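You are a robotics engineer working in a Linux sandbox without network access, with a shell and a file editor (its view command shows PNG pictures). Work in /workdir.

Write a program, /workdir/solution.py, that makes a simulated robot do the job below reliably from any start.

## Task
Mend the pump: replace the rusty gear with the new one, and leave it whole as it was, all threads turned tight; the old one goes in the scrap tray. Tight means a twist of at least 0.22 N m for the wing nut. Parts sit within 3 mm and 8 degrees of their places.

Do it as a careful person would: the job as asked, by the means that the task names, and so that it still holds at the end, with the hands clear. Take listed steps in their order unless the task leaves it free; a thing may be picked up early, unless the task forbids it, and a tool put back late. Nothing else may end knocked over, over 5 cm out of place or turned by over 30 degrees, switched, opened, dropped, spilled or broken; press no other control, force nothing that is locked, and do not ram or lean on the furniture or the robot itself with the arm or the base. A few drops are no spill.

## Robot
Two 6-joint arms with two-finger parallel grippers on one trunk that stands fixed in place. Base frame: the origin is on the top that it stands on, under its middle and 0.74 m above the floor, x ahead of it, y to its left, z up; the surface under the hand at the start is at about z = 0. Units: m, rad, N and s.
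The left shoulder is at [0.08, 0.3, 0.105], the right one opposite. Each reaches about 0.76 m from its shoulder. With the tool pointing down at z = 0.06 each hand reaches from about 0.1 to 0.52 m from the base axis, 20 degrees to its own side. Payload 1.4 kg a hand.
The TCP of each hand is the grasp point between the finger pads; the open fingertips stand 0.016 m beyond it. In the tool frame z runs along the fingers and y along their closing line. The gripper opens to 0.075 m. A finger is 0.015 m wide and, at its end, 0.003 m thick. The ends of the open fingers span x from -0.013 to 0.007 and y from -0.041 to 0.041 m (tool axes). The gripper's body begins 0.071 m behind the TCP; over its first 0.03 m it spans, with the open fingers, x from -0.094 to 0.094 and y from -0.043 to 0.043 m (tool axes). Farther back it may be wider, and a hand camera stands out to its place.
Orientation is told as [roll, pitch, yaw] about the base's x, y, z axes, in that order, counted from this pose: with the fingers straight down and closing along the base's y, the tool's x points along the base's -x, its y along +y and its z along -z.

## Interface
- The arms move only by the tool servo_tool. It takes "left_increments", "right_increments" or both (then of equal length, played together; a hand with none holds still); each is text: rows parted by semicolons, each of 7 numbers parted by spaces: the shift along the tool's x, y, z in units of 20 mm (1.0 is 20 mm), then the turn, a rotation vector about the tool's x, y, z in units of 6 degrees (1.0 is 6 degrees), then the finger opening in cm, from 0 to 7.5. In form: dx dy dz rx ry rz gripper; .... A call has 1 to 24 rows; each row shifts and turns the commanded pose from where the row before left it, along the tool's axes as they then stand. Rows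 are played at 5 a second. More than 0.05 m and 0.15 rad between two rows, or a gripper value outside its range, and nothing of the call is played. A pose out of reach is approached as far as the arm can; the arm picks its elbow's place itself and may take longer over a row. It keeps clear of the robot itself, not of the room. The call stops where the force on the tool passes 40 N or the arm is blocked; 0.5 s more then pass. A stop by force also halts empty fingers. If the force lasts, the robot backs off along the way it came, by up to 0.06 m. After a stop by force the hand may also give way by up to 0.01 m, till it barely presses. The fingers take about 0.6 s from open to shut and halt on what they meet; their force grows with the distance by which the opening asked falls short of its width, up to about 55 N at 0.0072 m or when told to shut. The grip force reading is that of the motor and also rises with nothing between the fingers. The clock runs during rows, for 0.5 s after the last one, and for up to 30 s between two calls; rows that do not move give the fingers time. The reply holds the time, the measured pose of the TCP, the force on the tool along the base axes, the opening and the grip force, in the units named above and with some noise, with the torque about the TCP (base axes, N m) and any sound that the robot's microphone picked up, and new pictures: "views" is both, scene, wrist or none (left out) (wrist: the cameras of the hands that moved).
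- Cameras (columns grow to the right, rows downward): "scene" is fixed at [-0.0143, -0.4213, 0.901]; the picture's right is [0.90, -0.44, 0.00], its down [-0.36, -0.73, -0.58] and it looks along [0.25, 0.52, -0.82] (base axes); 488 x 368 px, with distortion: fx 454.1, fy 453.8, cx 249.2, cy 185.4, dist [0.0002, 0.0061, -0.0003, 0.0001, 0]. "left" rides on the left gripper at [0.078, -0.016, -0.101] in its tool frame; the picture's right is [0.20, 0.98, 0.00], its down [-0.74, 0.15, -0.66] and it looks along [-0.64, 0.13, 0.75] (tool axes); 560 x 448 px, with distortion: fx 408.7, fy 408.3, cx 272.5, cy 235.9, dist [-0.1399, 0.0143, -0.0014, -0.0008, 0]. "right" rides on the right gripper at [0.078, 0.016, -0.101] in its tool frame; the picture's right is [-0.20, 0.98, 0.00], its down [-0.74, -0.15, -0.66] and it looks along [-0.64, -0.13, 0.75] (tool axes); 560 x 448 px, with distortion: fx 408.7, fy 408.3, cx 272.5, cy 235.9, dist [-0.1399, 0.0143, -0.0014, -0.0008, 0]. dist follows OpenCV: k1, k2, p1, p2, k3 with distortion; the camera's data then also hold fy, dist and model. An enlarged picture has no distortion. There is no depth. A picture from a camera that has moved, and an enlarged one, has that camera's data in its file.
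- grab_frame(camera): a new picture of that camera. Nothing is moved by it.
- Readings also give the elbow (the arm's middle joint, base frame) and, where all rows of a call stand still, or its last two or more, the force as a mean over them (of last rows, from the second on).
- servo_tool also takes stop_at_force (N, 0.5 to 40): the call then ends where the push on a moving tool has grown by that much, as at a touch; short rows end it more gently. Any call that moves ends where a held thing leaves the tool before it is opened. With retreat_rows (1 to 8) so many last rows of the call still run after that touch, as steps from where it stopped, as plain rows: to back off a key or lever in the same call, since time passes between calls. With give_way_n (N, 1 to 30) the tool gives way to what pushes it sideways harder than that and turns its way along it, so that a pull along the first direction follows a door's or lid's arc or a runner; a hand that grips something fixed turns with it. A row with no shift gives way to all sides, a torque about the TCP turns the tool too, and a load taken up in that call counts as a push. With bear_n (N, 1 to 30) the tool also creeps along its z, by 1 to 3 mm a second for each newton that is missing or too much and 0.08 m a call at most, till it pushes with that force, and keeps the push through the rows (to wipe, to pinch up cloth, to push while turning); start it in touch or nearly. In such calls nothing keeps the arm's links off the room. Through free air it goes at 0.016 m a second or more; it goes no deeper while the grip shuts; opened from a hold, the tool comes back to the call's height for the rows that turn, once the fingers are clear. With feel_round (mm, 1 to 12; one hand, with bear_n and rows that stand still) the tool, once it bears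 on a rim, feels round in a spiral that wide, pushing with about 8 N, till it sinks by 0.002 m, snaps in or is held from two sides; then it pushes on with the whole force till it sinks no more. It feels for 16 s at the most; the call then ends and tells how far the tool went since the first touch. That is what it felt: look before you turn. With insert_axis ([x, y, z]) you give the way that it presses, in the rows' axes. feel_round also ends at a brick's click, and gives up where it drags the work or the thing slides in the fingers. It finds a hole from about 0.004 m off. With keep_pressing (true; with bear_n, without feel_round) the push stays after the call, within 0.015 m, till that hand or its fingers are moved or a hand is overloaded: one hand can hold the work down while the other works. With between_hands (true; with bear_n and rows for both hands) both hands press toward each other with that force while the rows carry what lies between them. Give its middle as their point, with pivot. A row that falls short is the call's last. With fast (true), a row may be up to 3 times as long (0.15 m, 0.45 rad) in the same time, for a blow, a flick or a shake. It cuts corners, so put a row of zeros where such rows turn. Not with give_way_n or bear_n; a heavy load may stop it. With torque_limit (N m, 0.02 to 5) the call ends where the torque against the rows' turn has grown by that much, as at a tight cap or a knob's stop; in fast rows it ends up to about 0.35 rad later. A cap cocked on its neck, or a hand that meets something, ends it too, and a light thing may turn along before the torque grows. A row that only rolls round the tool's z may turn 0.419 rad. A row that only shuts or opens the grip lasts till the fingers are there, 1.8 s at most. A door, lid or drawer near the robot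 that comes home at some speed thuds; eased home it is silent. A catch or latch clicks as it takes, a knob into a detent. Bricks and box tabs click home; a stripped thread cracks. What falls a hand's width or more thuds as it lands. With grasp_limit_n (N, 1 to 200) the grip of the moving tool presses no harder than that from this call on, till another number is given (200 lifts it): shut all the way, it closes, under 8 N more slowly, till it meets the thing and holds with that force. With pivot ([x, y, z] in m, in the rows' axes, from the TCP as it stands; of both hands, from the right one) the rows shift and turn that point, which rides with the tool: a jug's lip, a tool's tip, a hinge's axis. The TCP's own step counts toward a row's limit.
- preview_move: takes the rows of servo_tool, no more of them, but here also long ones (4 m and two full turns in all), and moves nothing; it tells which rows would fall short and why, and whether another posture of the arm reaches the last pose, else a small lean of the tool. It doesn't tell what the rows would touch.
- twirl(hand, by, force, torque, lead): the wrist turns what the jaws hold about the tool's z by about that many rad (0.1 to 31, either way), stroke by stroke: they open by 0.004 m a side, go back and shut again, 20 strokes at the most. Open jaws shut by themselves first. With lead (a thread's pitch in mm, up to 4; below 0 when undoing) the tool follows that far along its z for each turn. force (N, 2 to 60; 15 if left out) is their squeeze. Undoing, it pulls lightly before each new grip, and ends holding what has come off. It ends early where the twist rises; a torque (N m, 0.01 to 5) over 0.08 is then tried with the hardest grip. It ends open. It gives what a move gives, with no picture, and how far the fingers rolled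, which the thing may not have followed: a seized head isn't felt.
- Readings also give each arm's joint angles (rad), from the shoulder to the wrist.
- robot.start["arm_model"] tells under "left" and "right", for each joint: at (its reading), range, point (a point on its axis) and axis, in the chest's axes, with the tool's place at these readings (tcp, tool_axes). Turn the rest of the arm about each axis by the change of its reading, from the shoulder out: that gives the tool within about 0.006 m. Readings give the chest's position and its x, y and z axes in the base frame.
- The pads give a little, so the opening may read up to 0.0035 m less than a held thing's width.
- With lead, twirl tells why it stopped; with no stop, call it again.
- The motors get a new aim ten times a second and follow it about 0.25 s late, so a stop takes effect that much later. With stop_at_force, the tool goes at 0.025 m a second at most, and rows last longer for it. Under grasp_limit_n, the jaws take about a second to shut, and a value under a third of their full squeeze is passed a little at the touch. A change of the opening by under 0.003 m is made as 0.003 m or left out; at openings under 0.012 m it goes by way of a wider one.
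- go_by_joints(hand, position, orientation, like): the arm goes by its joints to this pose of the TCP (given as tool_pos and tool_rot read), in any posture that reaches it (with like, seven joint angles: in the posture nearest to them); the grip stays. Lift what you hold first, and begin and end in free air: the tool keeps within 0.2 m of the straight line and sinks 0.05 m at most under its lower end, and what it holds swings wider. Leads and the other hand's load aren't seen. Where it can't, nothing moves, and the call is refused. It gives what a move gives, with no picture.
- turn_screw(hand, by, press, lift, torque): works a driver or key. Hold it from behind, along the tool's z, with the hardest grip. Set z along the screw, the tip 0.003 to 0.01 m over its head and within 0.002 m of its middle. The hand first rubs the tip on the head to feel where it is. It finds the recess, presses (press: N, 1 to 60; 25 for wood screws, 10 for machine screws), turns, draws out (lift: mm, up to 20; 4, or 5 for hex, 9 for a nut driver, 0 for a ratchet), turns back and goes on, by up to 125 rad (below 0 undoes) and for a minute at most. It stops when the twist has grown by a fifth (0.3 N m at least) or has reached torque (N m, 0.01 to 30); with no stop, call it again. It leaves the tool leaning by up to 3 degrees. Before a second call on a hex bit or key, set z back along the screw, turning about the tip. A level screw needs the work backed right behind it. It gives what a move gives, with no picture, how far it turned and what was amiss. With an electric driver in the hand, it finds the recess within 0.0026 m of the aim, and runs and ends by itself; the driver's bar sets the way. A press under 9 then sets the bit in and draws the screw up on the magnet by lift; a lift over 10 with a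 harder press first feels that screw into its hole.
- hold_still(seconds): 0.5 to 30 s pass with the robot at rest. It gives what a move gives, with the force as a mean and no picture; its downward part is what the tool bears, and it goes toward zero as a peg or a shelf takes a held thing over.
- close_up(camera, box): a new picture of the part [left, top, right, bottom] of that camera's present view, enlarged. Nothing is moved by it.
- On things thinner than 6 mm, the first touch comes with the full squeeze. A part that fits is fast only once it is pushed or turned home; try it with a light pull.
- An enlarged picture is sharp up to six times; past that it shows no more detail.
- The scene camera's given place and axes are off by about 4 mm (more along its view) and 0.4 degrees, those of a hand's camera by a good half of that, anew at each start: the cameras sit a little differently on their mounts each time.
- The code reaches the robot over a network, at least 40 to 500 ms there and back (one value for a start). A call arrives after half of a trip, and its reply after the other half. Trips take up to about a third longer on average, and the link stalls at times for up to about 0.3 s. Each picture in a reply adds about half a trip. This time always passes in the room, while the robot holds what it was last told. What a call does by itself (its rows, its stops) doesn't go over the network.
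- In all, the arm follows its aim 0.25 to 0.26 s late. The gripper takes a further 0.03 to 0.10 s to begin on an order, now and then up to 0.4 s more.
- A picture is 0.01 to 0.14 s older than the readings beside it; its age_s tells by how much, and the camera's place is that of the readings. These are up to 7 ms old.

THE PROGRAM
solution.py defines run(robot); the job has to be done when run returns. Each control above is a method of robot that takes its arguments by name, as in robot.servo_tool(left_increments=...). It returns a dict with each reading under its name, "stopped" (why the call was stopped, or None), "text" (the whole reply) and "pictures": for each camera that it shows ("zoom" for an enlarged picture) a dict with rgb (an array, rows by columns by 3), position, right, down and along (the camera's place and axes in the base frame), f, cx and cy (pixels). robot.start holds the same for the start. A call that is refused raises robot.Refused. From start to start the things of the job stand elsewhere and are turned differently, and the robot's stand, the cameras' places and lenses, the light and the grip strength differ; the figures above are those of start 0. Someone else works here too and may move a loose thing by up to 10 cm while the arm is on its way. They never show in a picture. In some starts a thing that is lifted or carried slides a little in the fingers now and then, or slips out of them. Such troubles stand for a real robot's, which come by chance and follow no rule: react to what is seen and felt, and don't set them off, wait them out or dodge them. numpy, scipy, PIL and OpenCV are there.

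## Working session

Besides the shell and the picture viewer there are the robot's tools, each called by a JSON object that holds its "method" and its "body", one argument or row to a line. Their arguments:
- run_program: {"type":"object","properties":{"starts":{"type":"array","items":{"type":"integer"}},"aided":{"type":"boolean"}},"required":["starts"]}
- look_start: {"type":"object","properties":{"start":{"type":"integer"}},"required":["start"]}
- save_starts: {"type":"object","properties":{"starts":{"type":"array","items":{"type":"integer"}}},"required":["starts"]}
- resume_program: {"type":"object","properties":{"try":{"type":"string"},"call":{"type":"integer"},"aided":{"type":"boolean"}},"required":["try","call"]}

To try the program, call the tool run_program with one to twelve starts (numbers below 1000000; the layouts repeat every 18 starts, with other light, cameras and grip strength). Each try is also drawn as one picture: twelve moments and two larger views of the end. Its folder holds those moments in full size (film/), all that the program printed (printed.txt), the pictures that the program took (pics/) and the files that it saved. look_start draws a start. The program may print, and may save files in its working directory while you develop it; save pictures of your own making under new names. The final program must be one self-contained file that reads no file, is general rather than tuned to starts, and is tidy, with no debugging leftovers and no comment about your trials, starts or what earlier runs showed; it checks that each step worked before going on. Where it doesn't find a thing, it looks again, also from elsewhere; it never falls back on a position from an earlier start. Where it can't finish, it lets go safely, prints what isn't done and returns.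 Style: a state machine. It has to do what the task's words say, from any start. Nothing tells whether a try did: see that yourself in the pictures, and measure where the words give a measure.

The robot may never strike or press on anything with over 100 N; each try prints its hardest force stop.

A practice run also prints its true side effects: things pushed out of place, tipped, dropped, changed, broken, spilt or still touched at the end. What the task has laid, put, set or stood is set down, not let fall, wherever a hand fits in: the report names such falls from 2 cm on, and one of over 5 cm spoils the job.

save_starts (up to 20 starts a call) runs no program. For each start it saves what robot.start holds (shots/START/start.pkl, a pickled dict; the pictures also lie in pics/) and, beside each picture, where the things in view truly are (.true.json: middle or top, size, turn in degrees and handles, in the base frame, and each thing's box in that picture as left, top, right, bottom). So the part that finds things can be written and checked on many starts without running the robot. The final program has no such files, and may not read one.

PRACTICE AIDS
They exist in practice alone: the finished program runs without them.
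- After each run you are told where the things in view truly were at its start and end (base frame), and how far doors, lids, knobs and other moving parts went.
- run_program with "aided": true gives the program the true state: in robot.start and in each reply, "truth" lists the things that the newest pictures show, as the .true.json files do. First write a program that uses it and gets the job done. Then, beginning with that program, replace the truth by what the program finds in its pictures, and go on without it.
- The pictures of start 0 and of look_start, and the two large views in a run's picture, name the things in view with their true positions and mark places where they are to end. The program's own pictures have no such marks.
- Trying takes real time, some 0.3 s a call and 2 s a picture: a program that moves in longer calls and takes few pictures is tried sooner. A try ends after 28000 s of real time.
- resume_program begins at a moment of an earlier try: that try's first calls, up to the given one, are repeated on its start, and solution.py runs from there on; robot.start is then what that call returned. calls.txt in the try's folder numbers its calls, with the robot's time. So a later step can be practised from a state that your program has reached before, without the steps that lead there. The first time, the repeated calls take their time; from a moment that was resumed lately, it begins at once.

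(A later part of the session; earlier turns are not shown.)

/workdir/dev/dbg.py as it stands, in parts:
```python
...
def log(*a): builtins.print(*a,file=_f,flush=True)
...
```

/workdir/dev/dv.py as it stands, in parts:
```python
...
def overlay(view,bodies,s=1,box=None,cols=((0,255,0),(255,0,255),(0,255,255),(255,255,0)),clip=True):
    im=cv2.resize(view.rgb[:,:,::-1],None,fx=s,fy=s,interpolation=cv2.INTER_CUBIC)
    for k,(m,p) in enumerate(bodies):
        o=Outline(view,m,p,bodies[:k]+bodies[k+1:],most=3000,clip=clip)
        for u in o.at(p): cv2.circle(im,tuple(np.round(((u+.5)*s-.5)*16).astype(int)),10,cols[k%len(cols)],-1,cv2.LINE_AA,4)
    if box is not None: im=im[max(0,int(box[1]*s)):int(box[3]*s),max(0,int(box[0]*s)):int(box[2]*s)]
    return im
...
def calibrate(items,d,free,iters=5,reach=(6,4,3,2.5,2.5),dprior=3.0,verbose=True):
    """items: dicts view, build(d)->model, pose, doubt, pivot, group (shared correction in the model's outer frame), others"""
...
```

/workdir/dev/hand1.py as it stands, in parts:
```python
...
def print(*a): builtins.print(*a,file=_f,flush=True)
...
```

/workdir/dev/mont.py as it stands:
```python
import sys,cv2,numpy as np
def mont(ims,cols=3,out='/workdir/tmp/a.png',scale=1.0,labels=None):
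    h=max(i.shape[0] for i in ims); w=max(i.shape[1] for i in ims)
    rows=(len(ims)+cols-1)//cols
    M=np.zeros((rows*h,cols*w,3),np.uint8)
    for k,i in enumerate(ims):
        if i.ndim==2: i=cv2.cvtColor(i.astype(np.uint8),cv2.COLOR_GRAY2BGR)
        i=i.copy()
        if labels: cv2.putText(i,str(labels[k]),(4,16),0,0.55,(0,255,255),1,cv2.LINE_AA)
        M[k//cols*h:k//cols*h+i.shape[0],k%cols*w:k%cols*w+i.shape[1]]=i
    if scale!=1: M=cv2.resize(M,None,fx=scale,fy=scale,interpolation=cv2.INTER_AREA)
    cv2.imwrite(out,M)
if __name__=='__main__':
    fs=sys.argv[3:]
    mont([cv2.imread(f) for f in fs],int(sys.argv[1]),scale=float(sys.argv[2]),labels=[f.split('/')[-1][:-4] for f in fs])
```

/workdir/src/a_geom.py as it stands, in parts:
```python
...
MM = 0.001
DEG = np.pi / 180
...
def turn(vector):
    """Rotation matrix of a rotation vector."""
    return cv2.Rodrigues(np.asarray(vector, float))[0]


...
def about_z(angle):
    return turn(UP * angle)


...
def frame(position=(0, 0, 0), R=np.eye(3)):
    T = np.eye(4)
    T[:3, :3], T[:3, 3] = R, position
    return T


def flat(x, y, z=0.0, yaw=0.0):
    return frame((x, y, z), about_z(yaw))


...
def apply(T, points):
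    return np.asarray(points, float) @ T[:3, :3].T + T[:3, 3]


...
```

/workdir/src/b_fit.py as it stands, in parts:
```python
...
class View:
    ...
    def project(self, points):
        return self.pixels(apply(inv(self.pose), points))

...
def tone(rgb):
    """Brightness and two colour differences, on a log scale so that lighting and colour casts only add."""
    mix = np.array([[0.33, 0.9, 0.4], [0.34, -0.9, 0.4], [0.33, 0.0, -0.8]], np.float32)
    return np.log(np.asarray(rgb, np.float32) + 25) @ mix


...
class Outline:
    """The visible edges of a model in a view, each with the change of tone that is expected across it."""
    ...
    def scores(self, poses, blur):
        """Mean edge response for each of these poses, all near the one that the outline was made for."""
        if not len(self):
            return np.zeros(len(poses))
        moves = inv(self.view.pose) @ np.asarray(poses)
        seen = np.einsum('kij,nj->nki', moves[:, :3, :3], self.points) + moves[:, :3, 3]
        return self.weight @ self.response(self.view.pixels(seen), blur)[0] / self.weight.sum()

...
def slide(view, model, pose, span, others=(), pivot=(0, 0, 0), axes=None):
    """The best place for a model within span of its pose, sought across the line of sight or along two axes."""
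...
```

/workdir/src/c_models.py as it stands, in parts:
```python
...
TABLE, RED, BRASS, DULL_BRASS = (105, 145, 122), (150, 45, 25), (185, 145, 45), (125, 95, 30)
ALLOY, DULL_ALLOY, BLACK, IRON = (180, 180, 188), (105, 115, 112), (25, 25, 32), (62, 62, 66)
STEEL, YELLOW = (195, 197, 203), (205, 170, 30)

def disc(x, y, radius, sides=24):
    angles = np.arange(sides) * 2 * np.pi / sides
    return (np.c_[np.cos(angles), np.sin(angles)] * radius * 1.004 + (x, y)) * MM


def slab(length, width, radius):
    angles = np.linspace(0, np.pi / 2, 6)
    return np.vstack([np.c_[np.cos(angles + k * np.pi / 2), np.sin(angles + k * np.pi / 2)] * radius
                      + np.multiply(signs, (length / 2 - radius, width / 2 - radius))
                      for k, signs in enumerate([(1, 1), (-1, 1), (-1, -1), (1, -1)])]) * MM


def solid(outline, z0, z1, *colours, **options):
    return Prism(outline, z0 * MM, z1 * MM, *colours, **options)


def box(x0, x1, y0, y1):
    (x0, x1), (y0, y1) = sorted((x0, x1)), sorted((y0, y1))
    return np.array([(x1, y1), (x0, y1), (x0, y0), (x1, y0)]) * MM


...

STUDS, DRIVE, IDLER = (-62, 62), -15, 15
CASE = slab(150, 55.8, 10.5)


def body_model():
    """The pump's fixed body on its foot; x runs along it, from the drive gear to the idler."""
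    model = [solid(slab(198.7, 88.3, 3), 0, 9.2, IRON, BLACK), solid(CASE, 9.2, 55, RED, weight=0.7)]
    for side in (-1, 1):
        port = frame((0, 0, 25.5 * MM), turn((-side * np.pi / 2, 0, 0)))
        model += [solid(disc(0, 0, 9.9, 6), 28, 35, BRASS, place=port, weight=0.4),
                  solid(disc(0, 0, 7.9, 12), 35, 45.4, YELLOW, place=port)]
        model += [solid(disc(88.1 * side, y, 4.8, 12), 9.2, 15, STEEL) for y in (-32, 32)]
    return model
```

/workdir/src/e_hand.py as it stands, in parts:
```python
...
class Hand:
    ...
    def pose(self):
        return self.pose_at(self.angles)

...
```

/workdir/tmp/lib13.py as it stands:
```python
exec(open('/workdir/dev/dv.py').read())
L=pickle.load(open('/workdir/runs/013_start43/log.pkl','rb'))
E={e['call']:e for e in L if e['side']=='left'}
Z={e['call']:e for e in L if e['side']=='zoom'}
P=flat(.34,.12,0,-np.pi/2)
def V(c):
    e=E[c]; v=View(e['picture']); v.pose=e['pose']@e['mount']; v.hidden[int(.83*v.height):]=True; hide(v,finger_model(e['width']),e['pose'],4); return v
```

View /workdir/tmp/a.png

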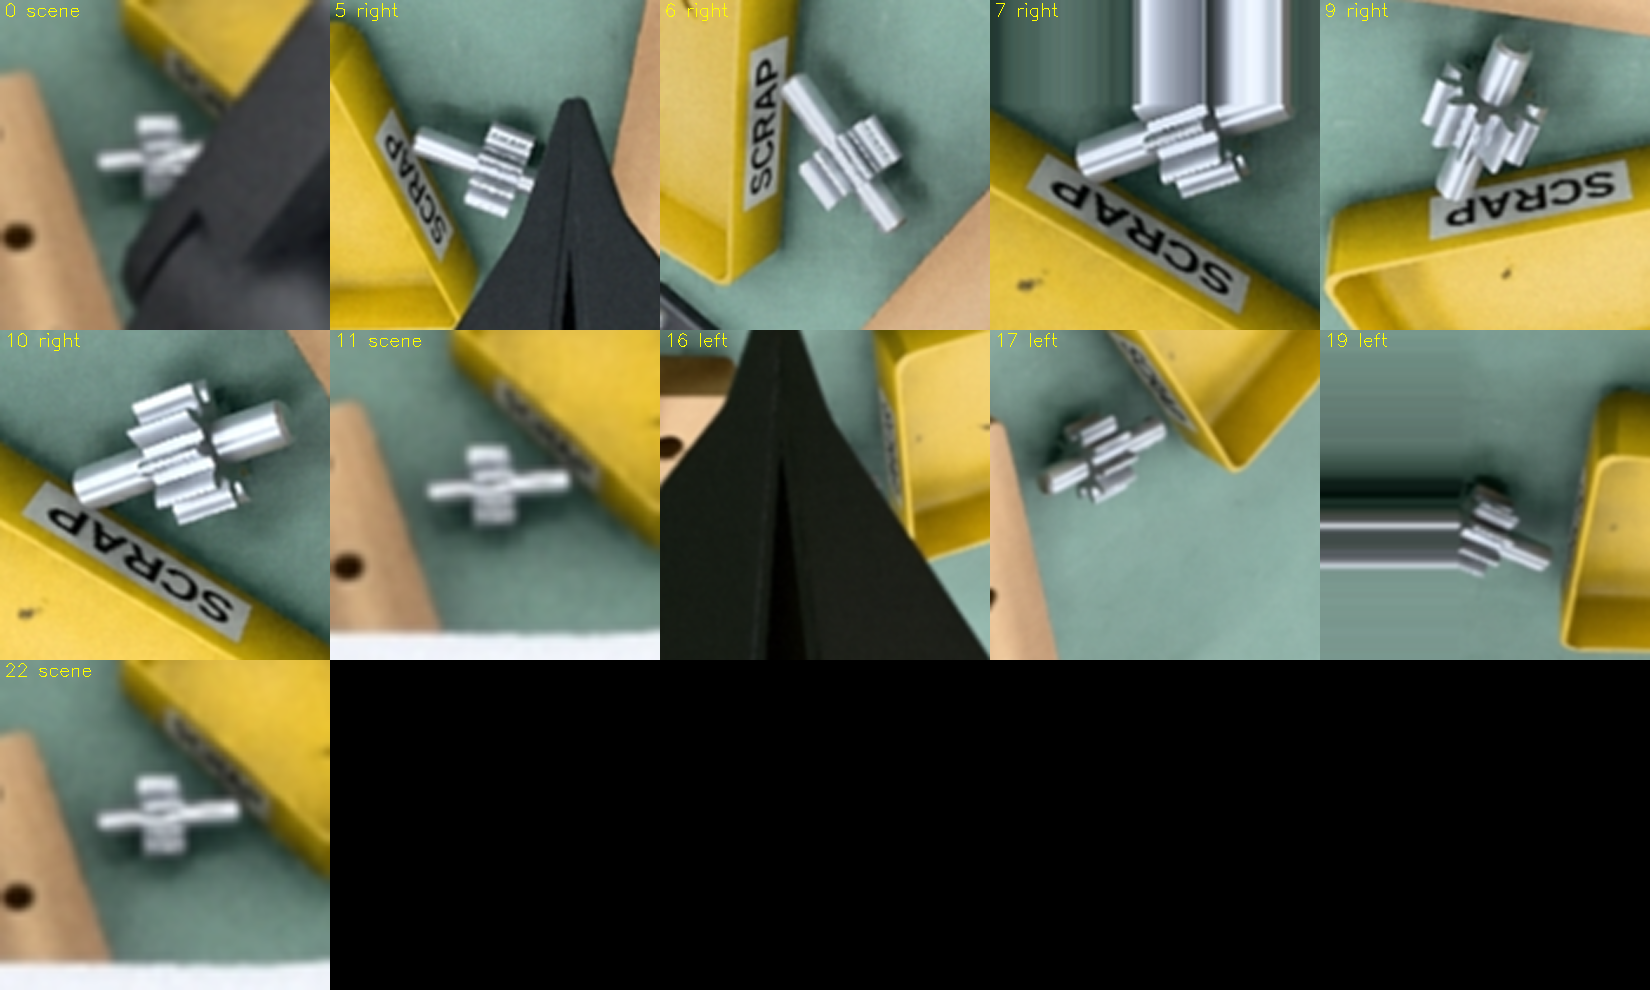

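```bash
cd /workdir && grep -n "TRUE" runs/013_start43/log.txt | awk '{print $0}' | cut -c1-120 | awk 'NR%1==0' | tail -42 | head -40; cat > tmp/cn.py <<'EOF'
exec(open('/workdir/tmp/lib13.py').read())
def nut(d):
    M=[solid(disc(0,0,d['r0'],16),0,d['h'],BRASS,DULL_BRASS,upper=disc(0,0,d['r1'],16),spacing=1*MM),solid(disc(0,0,d['hr'],12),d['h'],d['h']+.1,(50,40,15),spacing=1*MM)]
    w=np.array([(5.5,d['z0']),(d['x1'],d['z1']),(d['x2'],d['z2']),(d['x3'],d['z3']),(d['x4'],d['z4']),(5.5,d['z5'])])*MM
    for a in (0,np.pi):
        M.append(solid(w,-d['t'],d['t'],DULL_BRASS,BRASS,place=frame(R=about_z(a)@turn((np.pi/2,0,0))),spacing=1*MM))
    return M
d=dict(r0=8,r1=7.3,h=9.5,hr=4.3,z0=2,x1=17,z1=9,x2=19.5,z2=15,x3=18,z3=20.5,x4=13,z4=21,z5=9,t=1.8)
base=body_model()+[solid(CASE,55,63,BRASS,DULL_BRASS),solid(CASE,63,85,ALLOY,DULL_ALLOY)]+[solid(disc(x,0,10.7),85,93,BLACK) for x in STUDS]
items=[]
def add(c,pose,others,sd=(2,2,.5,.5,.5,4)):
    v=V(c); p,s=slide(v,nut(d),pose,.008,others,pivot=(0,0,.01))
    items.append(dict(view=v,build=nut,pose=p,doubt=np.array(sd)*([MM]*3+[DEG]*3),pivot=(0,0,.01),others=others,c=c))
for c in (1,2,3,6):
    for x in STUDS: add(c,P@flat(x*MM,0,.093),[(base,P)])
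def T(c,name,k):
    t=[t for t in E[c]['truth'] if t['name']==name][k]; return flat(*t['centre'][:2],0,t['yaw']*DEG)
for c in (51,52,98,99):
    for k,t in enumerate([t for t in E[c]['truth'] if t['name']=='wing nut']):
        if t['centre'][2]<.02: add(c,T(c,'wing nut',k),[],(4,4,1.5,1,1,4))
items=[it for it in items if len(Outline(it['view'],nut(d),it['pose'],it['others']))>30]
d=calibrate(items,d,list(d),iters=7,reach=(6,5,4,3,2.5),dprior=1.5)
ims=[]
for it in items:
    u=it['view'].project(apply(it['pose'],it['pivot'])); ims.append(overlay(it['view'],[(nut(d),it['pose'])],3,(u[0]-55,u[1]-55,u[0]+55,u[1]+55)))
    print(it['c'],Outline(it['view'],nut(d),it['pose'],it['others']).scores([it['pose']],.8))
mont(ims,5)
EOF
python3 tmp/cn.py
```

```text
64:   TRUE wing nut [0.206, 0.42, 0.01] -31.0 0
65:   TRUE wing nut [0.34, 0.058, 0.104] -90.0 0
77:   TRUE wing nut [0.206, 0.42, 0.01] -31.0 0
78:   TRUE wing nut [0.34, 0.058, 0.104] 31.0 0
87:   TRUE wing nut [0.206, 0.42, 0.01] -31.0 0
88:   TRUE wing nut [0.34, 0.058, 0.107] 30.0 0
97:   TRUE wing nut [0.206, 0.42, 0.01] -31.0 0
98:   TRUE wing nut [0.34, 0.058, 0.109] 29.0 0
105:   TRUE wing nut [0.206, 0.42, 0.01] -31.0 0
106:   TRUE wing nut [0.34, 0.058, 0.111] -152.0 0
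109:   TRUE wing nut [0.206, 0.42, 0.01] -31.0 0
110:   TRUE wing nut [0.34, 0.058, 0.112] 28.0 1
112:   TRUE wing nut [0.206, 0.42, 0.01] -31.0 0
113:   TRUE wing nut [0.339, 0.058, 0.12] 29.0 1
117:   TRUE wing nut [0.206, 0.42, 0.01] -31.0 0
118:   TRUE wing nut [0.265, 0.42, 0.01] -32.0 1
122:   TRUE wing nut [0.206, 0.42, 0.01] -31.0 0
123:   TRUE wing nut [0.265, 0.42, 0.01] -32.0 0
135:   TRUE thick washer [0.322, 0.419, 0.004] -51.0 0
136:   TRUE thick washer [0.34, 0.058, 0.089] -90.0 0
140:   TRUE thick washer [0.322, 0.419, 0.004] -51.0 0
141:   TRUE thick washer [0.34, 0.058, 0.089] -90.0 0
153:   TRUE thick washer [0.322, 0.419, 0.004] -51.0 0
154:   TRUE thick washer [0.383, 0.419, 0.004] -34.0 1
158:   TRUE thick washer [0.322, 0.419, 0.004] -51.0 0
159:   TRUE thick washer [0.383, 0.419, 0.004] -34.0 0
176:   TRUE drive gear [0.34, 0.135, 0.058] -90.0 0
177:   TRUE wear plate [0.34, 0.12, 0.059] -90.0 0
178:   TRUE pump cover [0.342, 0.118, 0.128] -90.0 1
183:   TRUE wear plate [0.34, 0.12, 0.059] -90.0 0
184:   TRUE pump cover [0.36, 0.308, 0.014] -91.0 0
188:   TRUE wear plate [0.34, 0.12, 0.059] -90.0 0
189:   TRUE pump cover [0.36, 0.308, 0.014] -91.0 0
207:   TRUE drive gear [0.34, 0.135, 0.058] -90.0 0
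208:   TRUE wear plate [0.342, 0.116, 0.122] -90.0 1
209:   TRUE pump cover [0.36, 0.308, 0.014] -91.0 0
214:   TRUE wear plate [0.251, 0.309, 0.004] -91.0 0
215:   TRUE pump cover [0.36, 0.308, 0.014] -91.0 0
219:   TRUE wear plate [0.251, 0.309, 0.004] -91.0 0
220:   TRUE pump cover [0.36, 0.308, 0.014] -91.0 0
0 [0.4855 0.9202]
1 [0.5219 0.6014]
2 [0.5211 0.5017]
3 [0.519 0.419]
4 [0.5192 0.3697]
5 [0.518  0.3661]
6 [0.5189 0.3634]
{'r0': '7.81+-0.20', 'r1': '8.16+-0.09', 'h': '9.61+-0.28', 'hr': '4.43+-0.08', 'z0': '-2.73+-0.74', 'x1': '15.26+-0.94', 'z1': '9.13+-1.17', 'x2': '18.88+-0.24', 'z2': '14.05+-0.57', 'x3': '17.75+-0.31', 'z3': '20.22+-0.48', 'x4': '11.76+-0.39', 'z4': '19.82+-0.50', 'z5': '7.58+-0.83', 't': '1.88+-0.07'}
1 [0.5297]
1 [0.3097]
2 [0.6028]
3 [0.5658]
3 [0.5466]
6 [0.5836]
6 [0.3296]
51 [0.5704]
52 [0.5696]
98 [0.5771]
```

View /workdir/tmp/a.png

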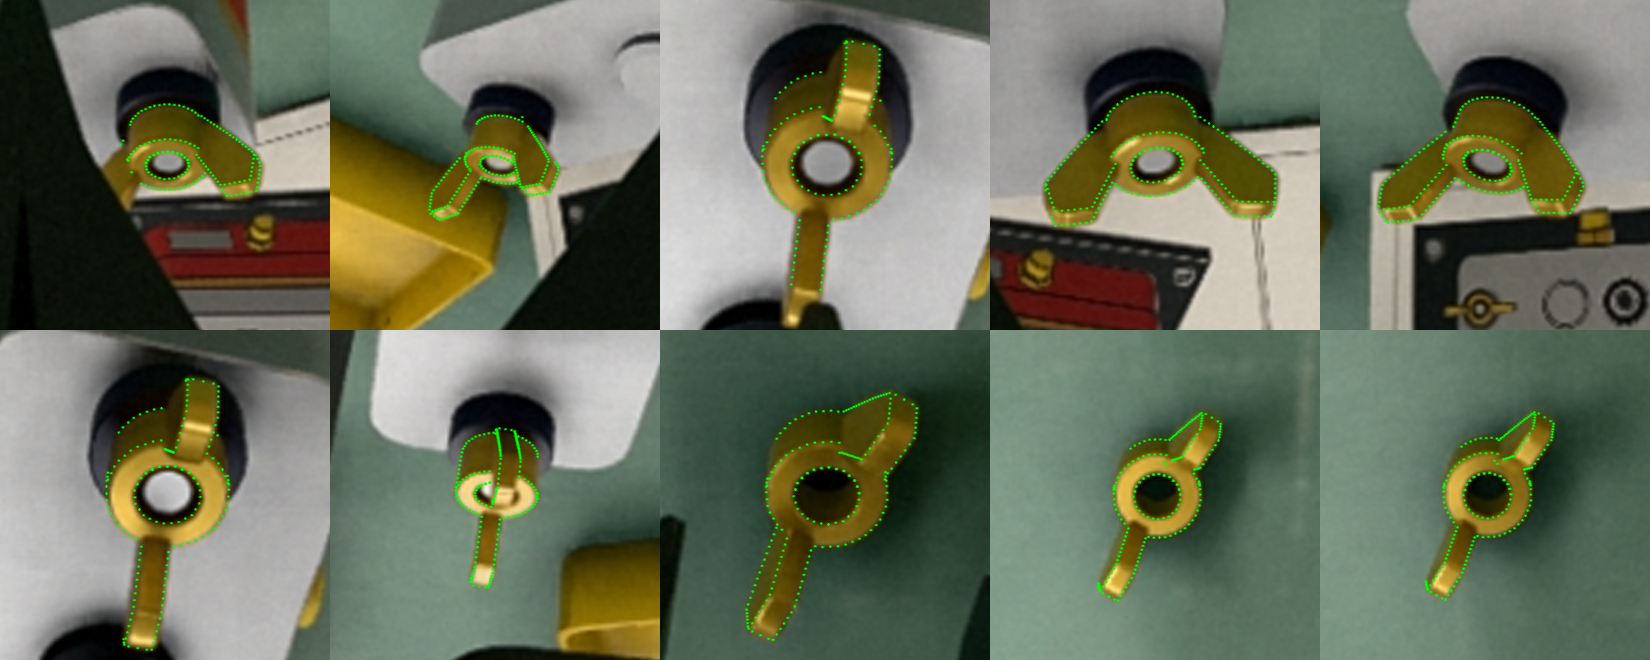

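```bash
cd /workdir && cat > tmp/cg.py <<'EOF'
exec(open('/workdir/tmp/lib13.py').read())
def gear(d,top,side):
    M=[solid(disc(0,0,d['rr'],20),d['z0'],d['z1'],top,side,spacing=1.2*MM),solid(disc(0,0,d['sr'],16),0,d['c'],top,side,spacing=1.2*MM),solid(disc(0,0,d['sr'],16),d['c'],65,top,side,upper=disc(0,0,d['tr'],16),spacing=1.2*MM)]
    w=np.array([(10.5,-d['w0']),(14,-d['w1']),(d['ro'],-d['w2']),(d['ro'],d['w2']),(14,d['w1']),(10.5,d['w0'])])*MM
    return M+[solid(w,d['z0'],d['z1'],top,side,place=frame(R=about_z(a*36*DEG)),spacing=1.2*MM) for a in range(10)]
d=dict(rr=11.3,z0=18,z1=37,sr=6,c=63.5,tr=4.8,w0=1.7,w1=1.8,w2=.6,ro=18)
new=lambda d:gear(d,(230,230,235),(62,95,80)); old=lambda d:gear(d,(120,65,20),(75,38,12))
items=[]
def add(c,build,pose,others=(),sd=(4,4,1,.7,.7,6)):
    v=V(c); best=max((slide(v,build(d),pose@flat(0,0,0,a*DEG),.008,others,pivot=(0,0,.037)) for a in range(0,36,6)),key=lambda x:x[1])
    items.append(dict(view=v,build=build,pose=best[0],doubt=np.array(sd)*([MM]*3+[DEG]*3),pivot=(0,0,.037),others=others,c=c))
def T(c,name,k=0):
    t=[t for t in E[c]['truth'] if t['name']==name][k]; return flat(*t['centre'][:2],t['centre'][2]-.0325,t['yaw']*DEG)
print({t['name'] for t in E[192]['truth']})
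for c in (142,171,189,191,192): add(c,new,T(c,'new gear'))
for c in (187,189,191,192): add(c,old,T(c,'rusty gear'),sd=(4,4,1,2,2,6))
d=calibrate(items,d,list(d),iters=6,reach=(5,4,3,2.5),dprior=1.0)
ims=[]
for it in items:
    M=it['build'](d);u=it['view'].project(apply(it['pose'],it['pivot'])); ims.append(overlay(it['view'],[(M,it['pose'])],2.5,(u[0]-70,u[1]-70,u[0]+70,u[1]+70)))
    t=time.time(); o=Outline(it['view'],M,it['pose'],it['others']); print(it['c'],o.scores([it['pose']],.8),len(o),time.time()-t)
mont(ims,5)
EOF
python3 tmp/cg.py
```

```text
{'pump leaflet', 'gear block', 'thick washer', 'pump cover', 'wing nut', 'wear plate', 'rusty gear', 'scrap tray', 'scrap', 'drive gear', 'new gear'}
0 [0.5873 0.7911]
1 [0.6431 0.3505]
2 [0.6432 0.3022]
3 [0.6433 0.2829]
4 [0.6428 0.282 ]
5 [0.6427 0.2816]
{'rr': '11.23+-0.09', 'z0': '20.16+-0.31', 'z1': '37.59+-0.19', 'sr': '5.82+-0.10', 'c': '63.26+-0.41', 'tr': '4.66+-0.09', 'w0': '2.00+-0.14', 'w1': '2.36+-0.08', 'w2': '0.77+-0.09', 'ro': '17.55+-0.08'}
142 [0.5871] 317 0.006605625152587891
171 [0.6205] 317 0.0071332454681396484
189 [0.6468] 285 0.006920576095581055
191 [0.6568] 286 0.0059070587158203125
192 [0.6271] 291 0.005686044692993164
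187 [0.6865] 205 0.0048160552978515625
189 [0.6644] 205 0.004631519317626953
191 [0.6502] 311 0.005495309829711914
192 [0.6498] 310 0.005567312240600586
```

View /workdir/tmp/a.png

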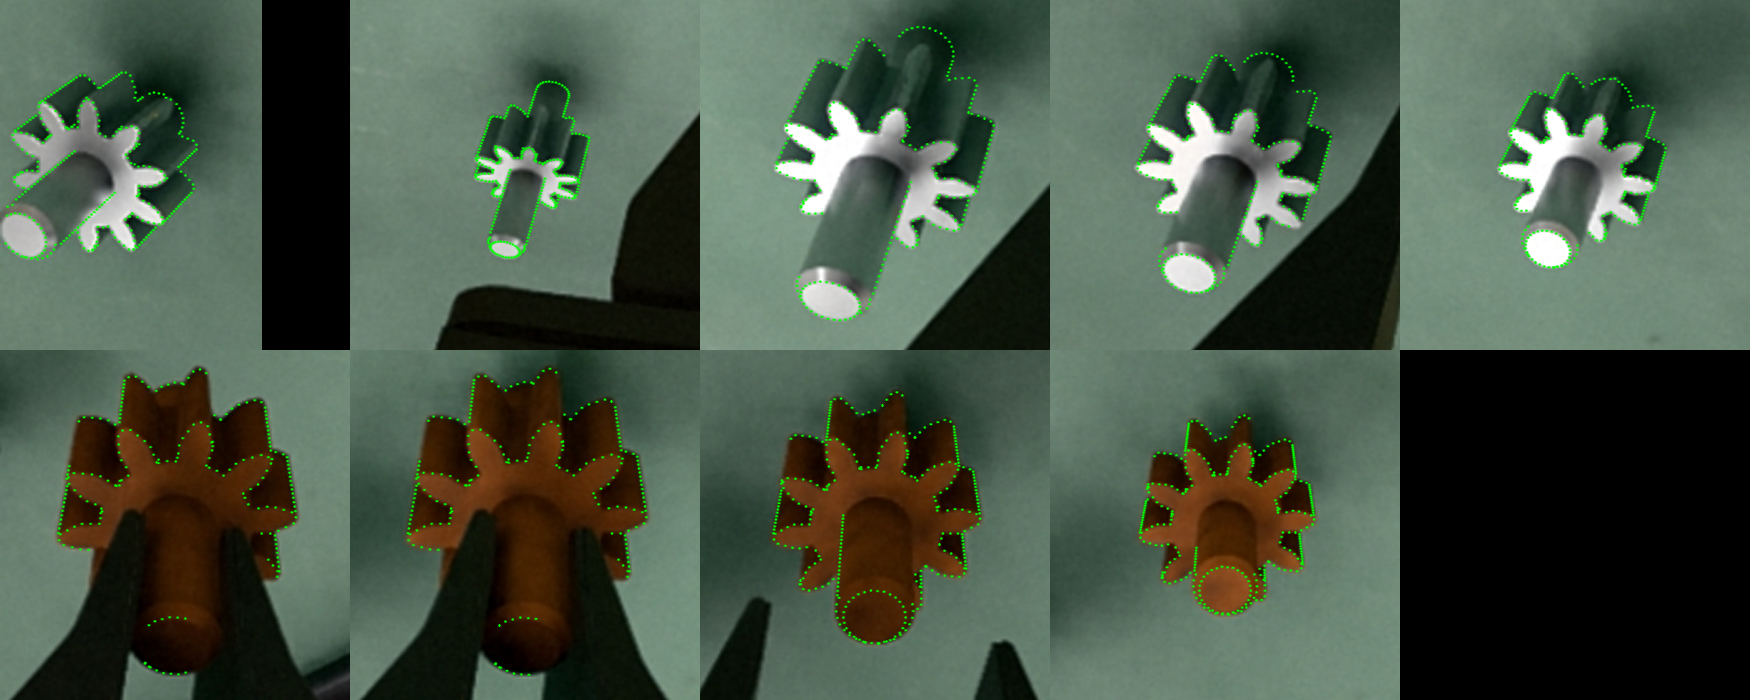

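```bash
cd /workdir && cat > tmp/cc.py <<'EOF'
exec(open('/workdir/tmp/lib13.py').read())
HOLE=(35,40,38)
def cover(d):
    return [solid(CASE,0,22,ALLOY,DULL_ALLOY),solid(disc(15,0,d['gr']),22,d['gh'],ALLOY,weight=0),solid(disc(-15,0,d['kr']),22,d['kh'],BLACK)]+[solid(disc(x,0,d['ch'],12),22,22.1,HOLE,spacing=MM) for x in STUDS]
def plate(d):
    return [solid(CASE,0,8,(235,170,80),DULL_BRASS)]+[solid(disc(x,0,r,12),8,8.1,HOLE,spacing=MM) for x,r in ((-62,d['ph']),(62,d['ph']),(-15,d['ps']),(15,d['ps']))]
def washer(d): return [solid(disc(0,0,d['wr']),0,8,(40,42,56),(20,22,28),spacing=MM)]
def opened(d):
    M=body_model()+[solid(disc(x,0,d['pr']),55,55.1,(50,12,10)) for x in (-15,15)]
    M+=[solid(disc(x,0,4,12),55,d['sh']-1,(120,110,110),weight=0) for x in STUDS]+[solid(disc(x,0,d['st'],12),d['sh']-1,d['sh'],(235,235,240),spacing=.7*MM) for x in STUDS]
    return M+[solid(disc(-15,0,5.9,16),55,99,(35,36,50),(25,12,14))]
d=dict(gr=11.5,gh=27,kr=11.5,kh=27,ch=5,ph=5.5,ps=7.3,wr=10.7,pr=19.3,st=2.8,sh=102.5)
items=[]
def add(c,build,pose,others=(),sd=(4,4,2,1,1,2),pivot=(0,0,0)):
    v=V(c); best=slide(v,build(d),pose,.008,others,pivot=pivot)
    items.append(dict(view=v,build=build,pose=best[0],doubt=np.array(sd)*([MM]*3+[DEG]*3),pivot=pivot,others=others,c=c))
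def T(c,name,k=0):
    t=[t for t in E[c]['truth'] if t['name']==name][k]; return flat(*t['centre'][:2],t['foot_top_z'][0] if t['foot_top_z'][0]>.01 else 0,t['yaw']*DEG)
for c in (142,147,148,171,173): add(c,cover,T(c,'pump cover'))
for c in (165,170,171,192): add(c,plate,T(c,'wear plate'))
for c in (111,112): add(c,washer,T(c,'thick washer'),sd=(4,4,1,.5,.5,.1))
for c in (172,173,176,193,194,197): add(c,opened,P,pivot=(0,0,.055))
d=calibrate(items,d,list(d),iters=6,reach=(6,4,3,2.5),dprior=1.0)
ims=[]
for it in items:
    M=it['build'](d); ims.append(overlay(it['view'],[(M,it['pose'])],1)[:380])
    o=Outline(it['view'],M,it['pose'],it['others']); print(it['c'],o.scores([it['pose']],.8),len(o))
mont([ims[i] for i in (0,2,3,5,7,9,11,13,16)],3)
EOF
python3 tmp/cc.py
```

```text
0 [0.5649 0.7916]
1 [0.5985 0.4434]
2 [0.6039 0.362 ]
3 [0.6041 0.3204]
4 [0.6035 0.315 ]
5 [0.6028 0.3116]
{'gr': '11.50+-1.00', 'gh': '27.00+-1.00', 'kr': '11.89+-0.10', 'kh': '26.36+-0.36', 'ch': '4.32+-0.08', 'ph': '5.04+-0.11', 'ps': '6.28+-0.07', 'wr': '10.84+-0.10', 'pr': '18.65+-0.07', 'st': '2.95+-0.07', 'sh': '102.97+-0.24'}
142 [0.5127] 267
147 [0.7011] 295
148 [0.7498] 249
171 [0.7129] 443
173 [0.6629] 295
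165 [0.3465] 335
170 [0.598] 364
171 [0.6547] 320
192 [0.6785] 328
111 [0.5752] 99
112 [0.6122] 96
172 [0.563] 698
173 [0.5899] 700
176 [0.5979] 700
193 [0.5478] 684
194 [0.5888] 700
197 [0.5584] 634
```

View /workdir/tmp/a.png

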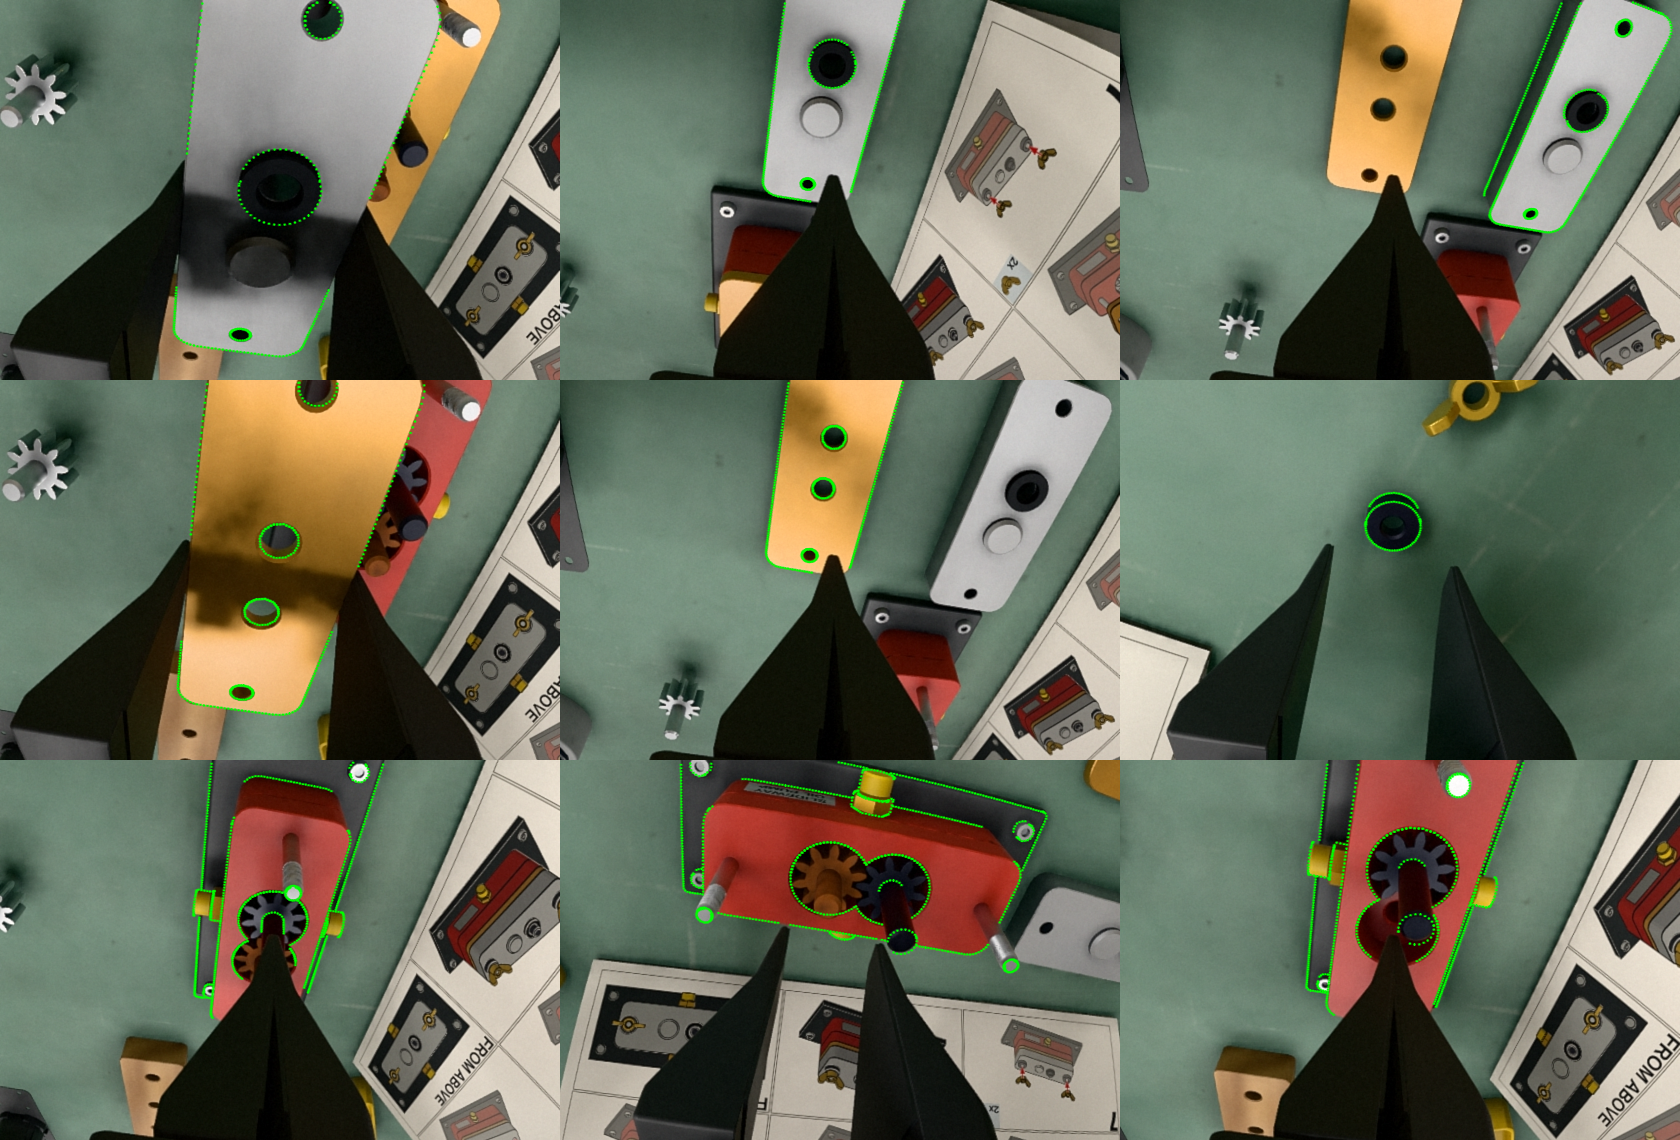

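```bash
cd /workdir && python3 - <<'EOF'
s=open('src/c_models.py').read()
i=s.index("STUDS, DRIVE, IDLER")
s=s[:i]+'''STUDS, DRIVE, IDLER = (-62, 62), -15, 15
STUD_TOP, PITCH, TOOTH = 103 * MM, 1.25 * MM, 36 * DEG
CASE = slab(150, 55.8, 10.5)


def mark(x, radius, z, colour=HOLE):
    """A hole, drawn as a dark spot on the face that it is in."""
    return solid(disc(x, 0, radius, 20), z, z + 0.1, colour, spacing=1.1 * MM)


def body_model():
    """What stays of the pump when it is stripped; x runs along it, from the drive gear to the idler."""
    model = [solid(slab(198.7, 88.3, 3), 0, 9.2, IRON, BLACK), solid(CASE, 9.2, 55, RED, weight=0.7),
             solid(disc(DRIVE, 0, 5.9, 16), 55, 99, (35, 36, 50), BLACK, weight=0.6)]
    model += [mark(x, 18.7, 55, (50, 12, 10)) for x in (DRIVE, IDLER)]
    for side, x in zip((-1, 1), STUDS):
        port = frame((0, 0, 25.5 * MM), turn((-side * np.pi / 2, 0, 0)))
        model += [solid(disc(0, 0, 9.9, 6), 28, 35, BRASS, place=port, weight=0.4),
                  solid(disc(0, 0, 7.9, 12), 35, 45.4, YELLOW, place=port),
                  solid(disc(x, 0, 4, 12), 55, 101.8, (120, 110, 110), weight=0),
                  solid(disc(x, 0, 2.95, 12), 101.8, STUD_TOP / MM, BRIGHT, spacing=0.8 * MM)]
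        model += [solid(disc(88.1 * side, y, 4.8, 12), 9.2, 15, STEEL) for y in (-32, 32)]
    return model


def gear_model(*colours):
    fine = dict(spacing=1.2 * MM)
    tooth = np.array([(10.5, -2), (14, -2.35), (17.6, -0.8), (17.6, 0.8), (14, 2.35), (10.5, 2)]) * MM
    return [solid(disc(0, 0, 11.2, 20), 20, 37.8, *colours, **fine), solid(disc(0, 0, 5.9, 16), 0, 63.3, *colours, **fine),
            solid(disc(0, 0, 5.9, 16), 63.3, 65, *colours, upper=disc(0, 0, 4.7, 16), **fine),
            *(solid(tooth, 20, 37.8, *colours, place=flat(0, 0, 0, k * TOOTH), **fine) for k in range(10))]


def plate_model():
    return [solid(CASE, 0, 8, ORANGE, DULL_BRASS), *(mark(x, 5.1, 8) for x in STUDS), *(mark(x, 6.6, 8) for x in (DRIVE, IDLER))]


def cover_model():
    return [solid(CASE, 0, 22, ALLOY, DULL_ALLOY), solid(disc(IDLER, 0, 11.5), 22, 27, ALLOY, weight=0),
            solid(disc(DRIVE, 0, 11.9), 22, 26.4, BLACK, weight=1.5), *(mark(x, 4.5, 22) for x in STUDS)]


def washer_model():
    return [solid(disc(0, 0, 10.85), 0, 8, (40, 42, 56), (20, 22, 28), spacing=0.8 * MM)]


def nut_model():
    wing = np.array([(7.3, 0.5), (18.9, 14), (17.8, 20.2), (11.8, 19.9), (6, 8.4)]) * MM
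    return [solid(disc(0, 0, 8, 16), 0, 9.6, BRASS, DULL_BRASS, spacing=MM), mark(0, 4.4, 9.6, (50, 40, 15)),
            *(solid(wing, -1.9, 1.9, (150, 118, 35), place=frame(R=about_z(yaw) @ turn((np.pi / 2, 0, 0))), spacing=MM)
              for yaw in (0, np.pi))]


def tray_model():
    walls = [box(side * 71, side * 75, -54, 54) for side in (-1, 1)] + [box(-74, 74, side * 51, side * 55) for side in (-1, 1)]
    return [solid(box(-72, 72, -52, 52), 0, 4, YELLOW, weight=0), *(solid(wall, 0, 35, YELLOW, spacing=2.5 * MM) for wall in walls)]
'''
s=s.replace("STEEL, YELLOW = (195, 197, 203), (205, 170, 30)","STEEL, BRIGHT, YELLOW, ORANGE = (195, 197, 203), (230, 230, 235), (205, 170, 30), (230, 170, 75)\nRUST, HOLE = (120, 65, 20), (35, 40, 38)")
open('src/c_models.py','w').write(s)
EOF
cat > tmp/gr.py <<'EOF'
exec(open('/workdir/dev/dv.py').read())
print(tone(TABLE))
for f in sorted(glob.glob('runs/010_*/log.pkl')):
    L=pickle.load(open(f,'rb')); out=[]
    for cam in ('scene','left','right'):
        ms=[]
        for tag,side,r in L:
            p=r.get('pictures',{}).get(cam)
            if p is None: continue
            t=cv2.GaussianBlur(tone(p['rgb']),(0,0),1.5).reshape(-1,3)[::7]
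            g=t[(t[:,1]<-.1)&(np.abs(t[:,2])<.3)&(t[:,0]>4.4)]
            ms.append(np.r_[np.median(g,0),len(g)/len(t)])
        ms=np.array(ms); out.append('%s %s sd%s'%(cam[0],np.round(np.median(ms,0),2),np.round(ms.std(0)[:3],2)))
    print(f[14:16],*out)
EOF
python3 tmp/gr.py
```

```text
[ 4.9993 -0.2414  0.009 ]
36 s [ 4.98 -0.17 -0.02  0.3 ] sd[0.01 0.   0.  ] l [ 4.96 -0.21 -0.04  0.41] sd[0.07 0.01 0.  ] r [ 5.02 -0.2  -0.05  0.46] sd[0.08 0.   0.  ]
38 s [ 4.96 -0.19 -0.02  0.31] sd[0.02 0.   0.  ] l [ 5.06 -0.19 -0.03  0.47] sd[0.06 0.01 0.  ] r [ 5.2  -0.18 -0.04  0.44] sd[0.08 0.   0.  ]
39 s [ 4.81 -0.11  0.07  0.09] sd[0.03 0.   0.  ] l [ 4.96 -0.11  0.08  0.24] sd[0.09 0.   0.01] r [ 5.13 -0.12  0.05  0.47] sd[0.07 0.   0.  ]
41 s [ 4.75 -0.2  -0.02  0.27] sd[0.01 0.   0.  ] l [ 4.86 -0.2  -0.01  0.46] sd[0.08 0.01 0.01] r [ 4.94 -0.16  0.02  0.47] sd[0.08 0.   0.  ]
42 s [ 4.78 -0.21 -0.01  0.25] sd[0.1  0.01 0.  ] l [ 5.15 -0.19 -0.    0.51] sd[0.09 0.01 0.  ] r [ 5.44 -0.16  0.01  0.47] sd[0.06 0.01 0.  ]
44 s [ 4.93 -0.16  0.05  0.21] sd[0.01 0.   0.  ] l [ 5.   -0.17  0.04  0.44] sd[0.09 0.01 0.  ] r [ 5.19 -0.14  0.04  0.5 ] sd[0.05 0.   0.  ]
45 s [ 4.85 -0.12  0.07  0.29] sd[0.01 0.   0.  ] l [ 5.08 -0.15  0.04  0.41] sd[0.07 0.01 0.  ] r [ 5.16 -0.15  0.04  0.44] sd[0.08 0.01 0.  ]
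48 s [ 5.03 -0.11  0.05  0.39] sd[0.01 0.   0.  ] l [ 5.06 -0.15  0.01  0.43] sd[0.09 0.01 0.  ] r [ 5.12 -0.16  0.01  0.44] sd[0.04 0.   0.  ]
49 s [ 4.98 -0.2  -0.02  0.32] sd[0.01 0.   0.  ] l [ 5.06 -0.22 -0.02  0.54] sd[0.06 0.01 0.  ] r [ 5.09 -0.21 -0.04  0.51] sd[0.06 0.01 0.01]
50 s [ 5.05 -0.21 -0.02  0.42] sd[0.01 0.   0.  ] l [ 4.93 -0.18  0.01  0.43] sd[0.08 0.01 0.01] r [ 5.07 -0.15  0.04  0.47] sd[0.07 0.01 0.  ]
51 s [ 4.95 -0.11  0.08  0.17] sd[0.01 0.   0.  ] l [ 5.13 -0.14  0.04  0.49] sd[0.07 0.01 0.  ] r [ 5.16 -0.15  0.02  0.49] sd[0.05 0.   0.  ]
53 s [ 4.95 -0.12  0.09  0.28] sd[0.01 0.   0.  ] l [ 5.08 -0.12  0.09  0.38] sd[0.08 0.01 0.  ] r [ 5.18 -0.11  0.07  0.39] sd[0.06 0.   0.  ]
```

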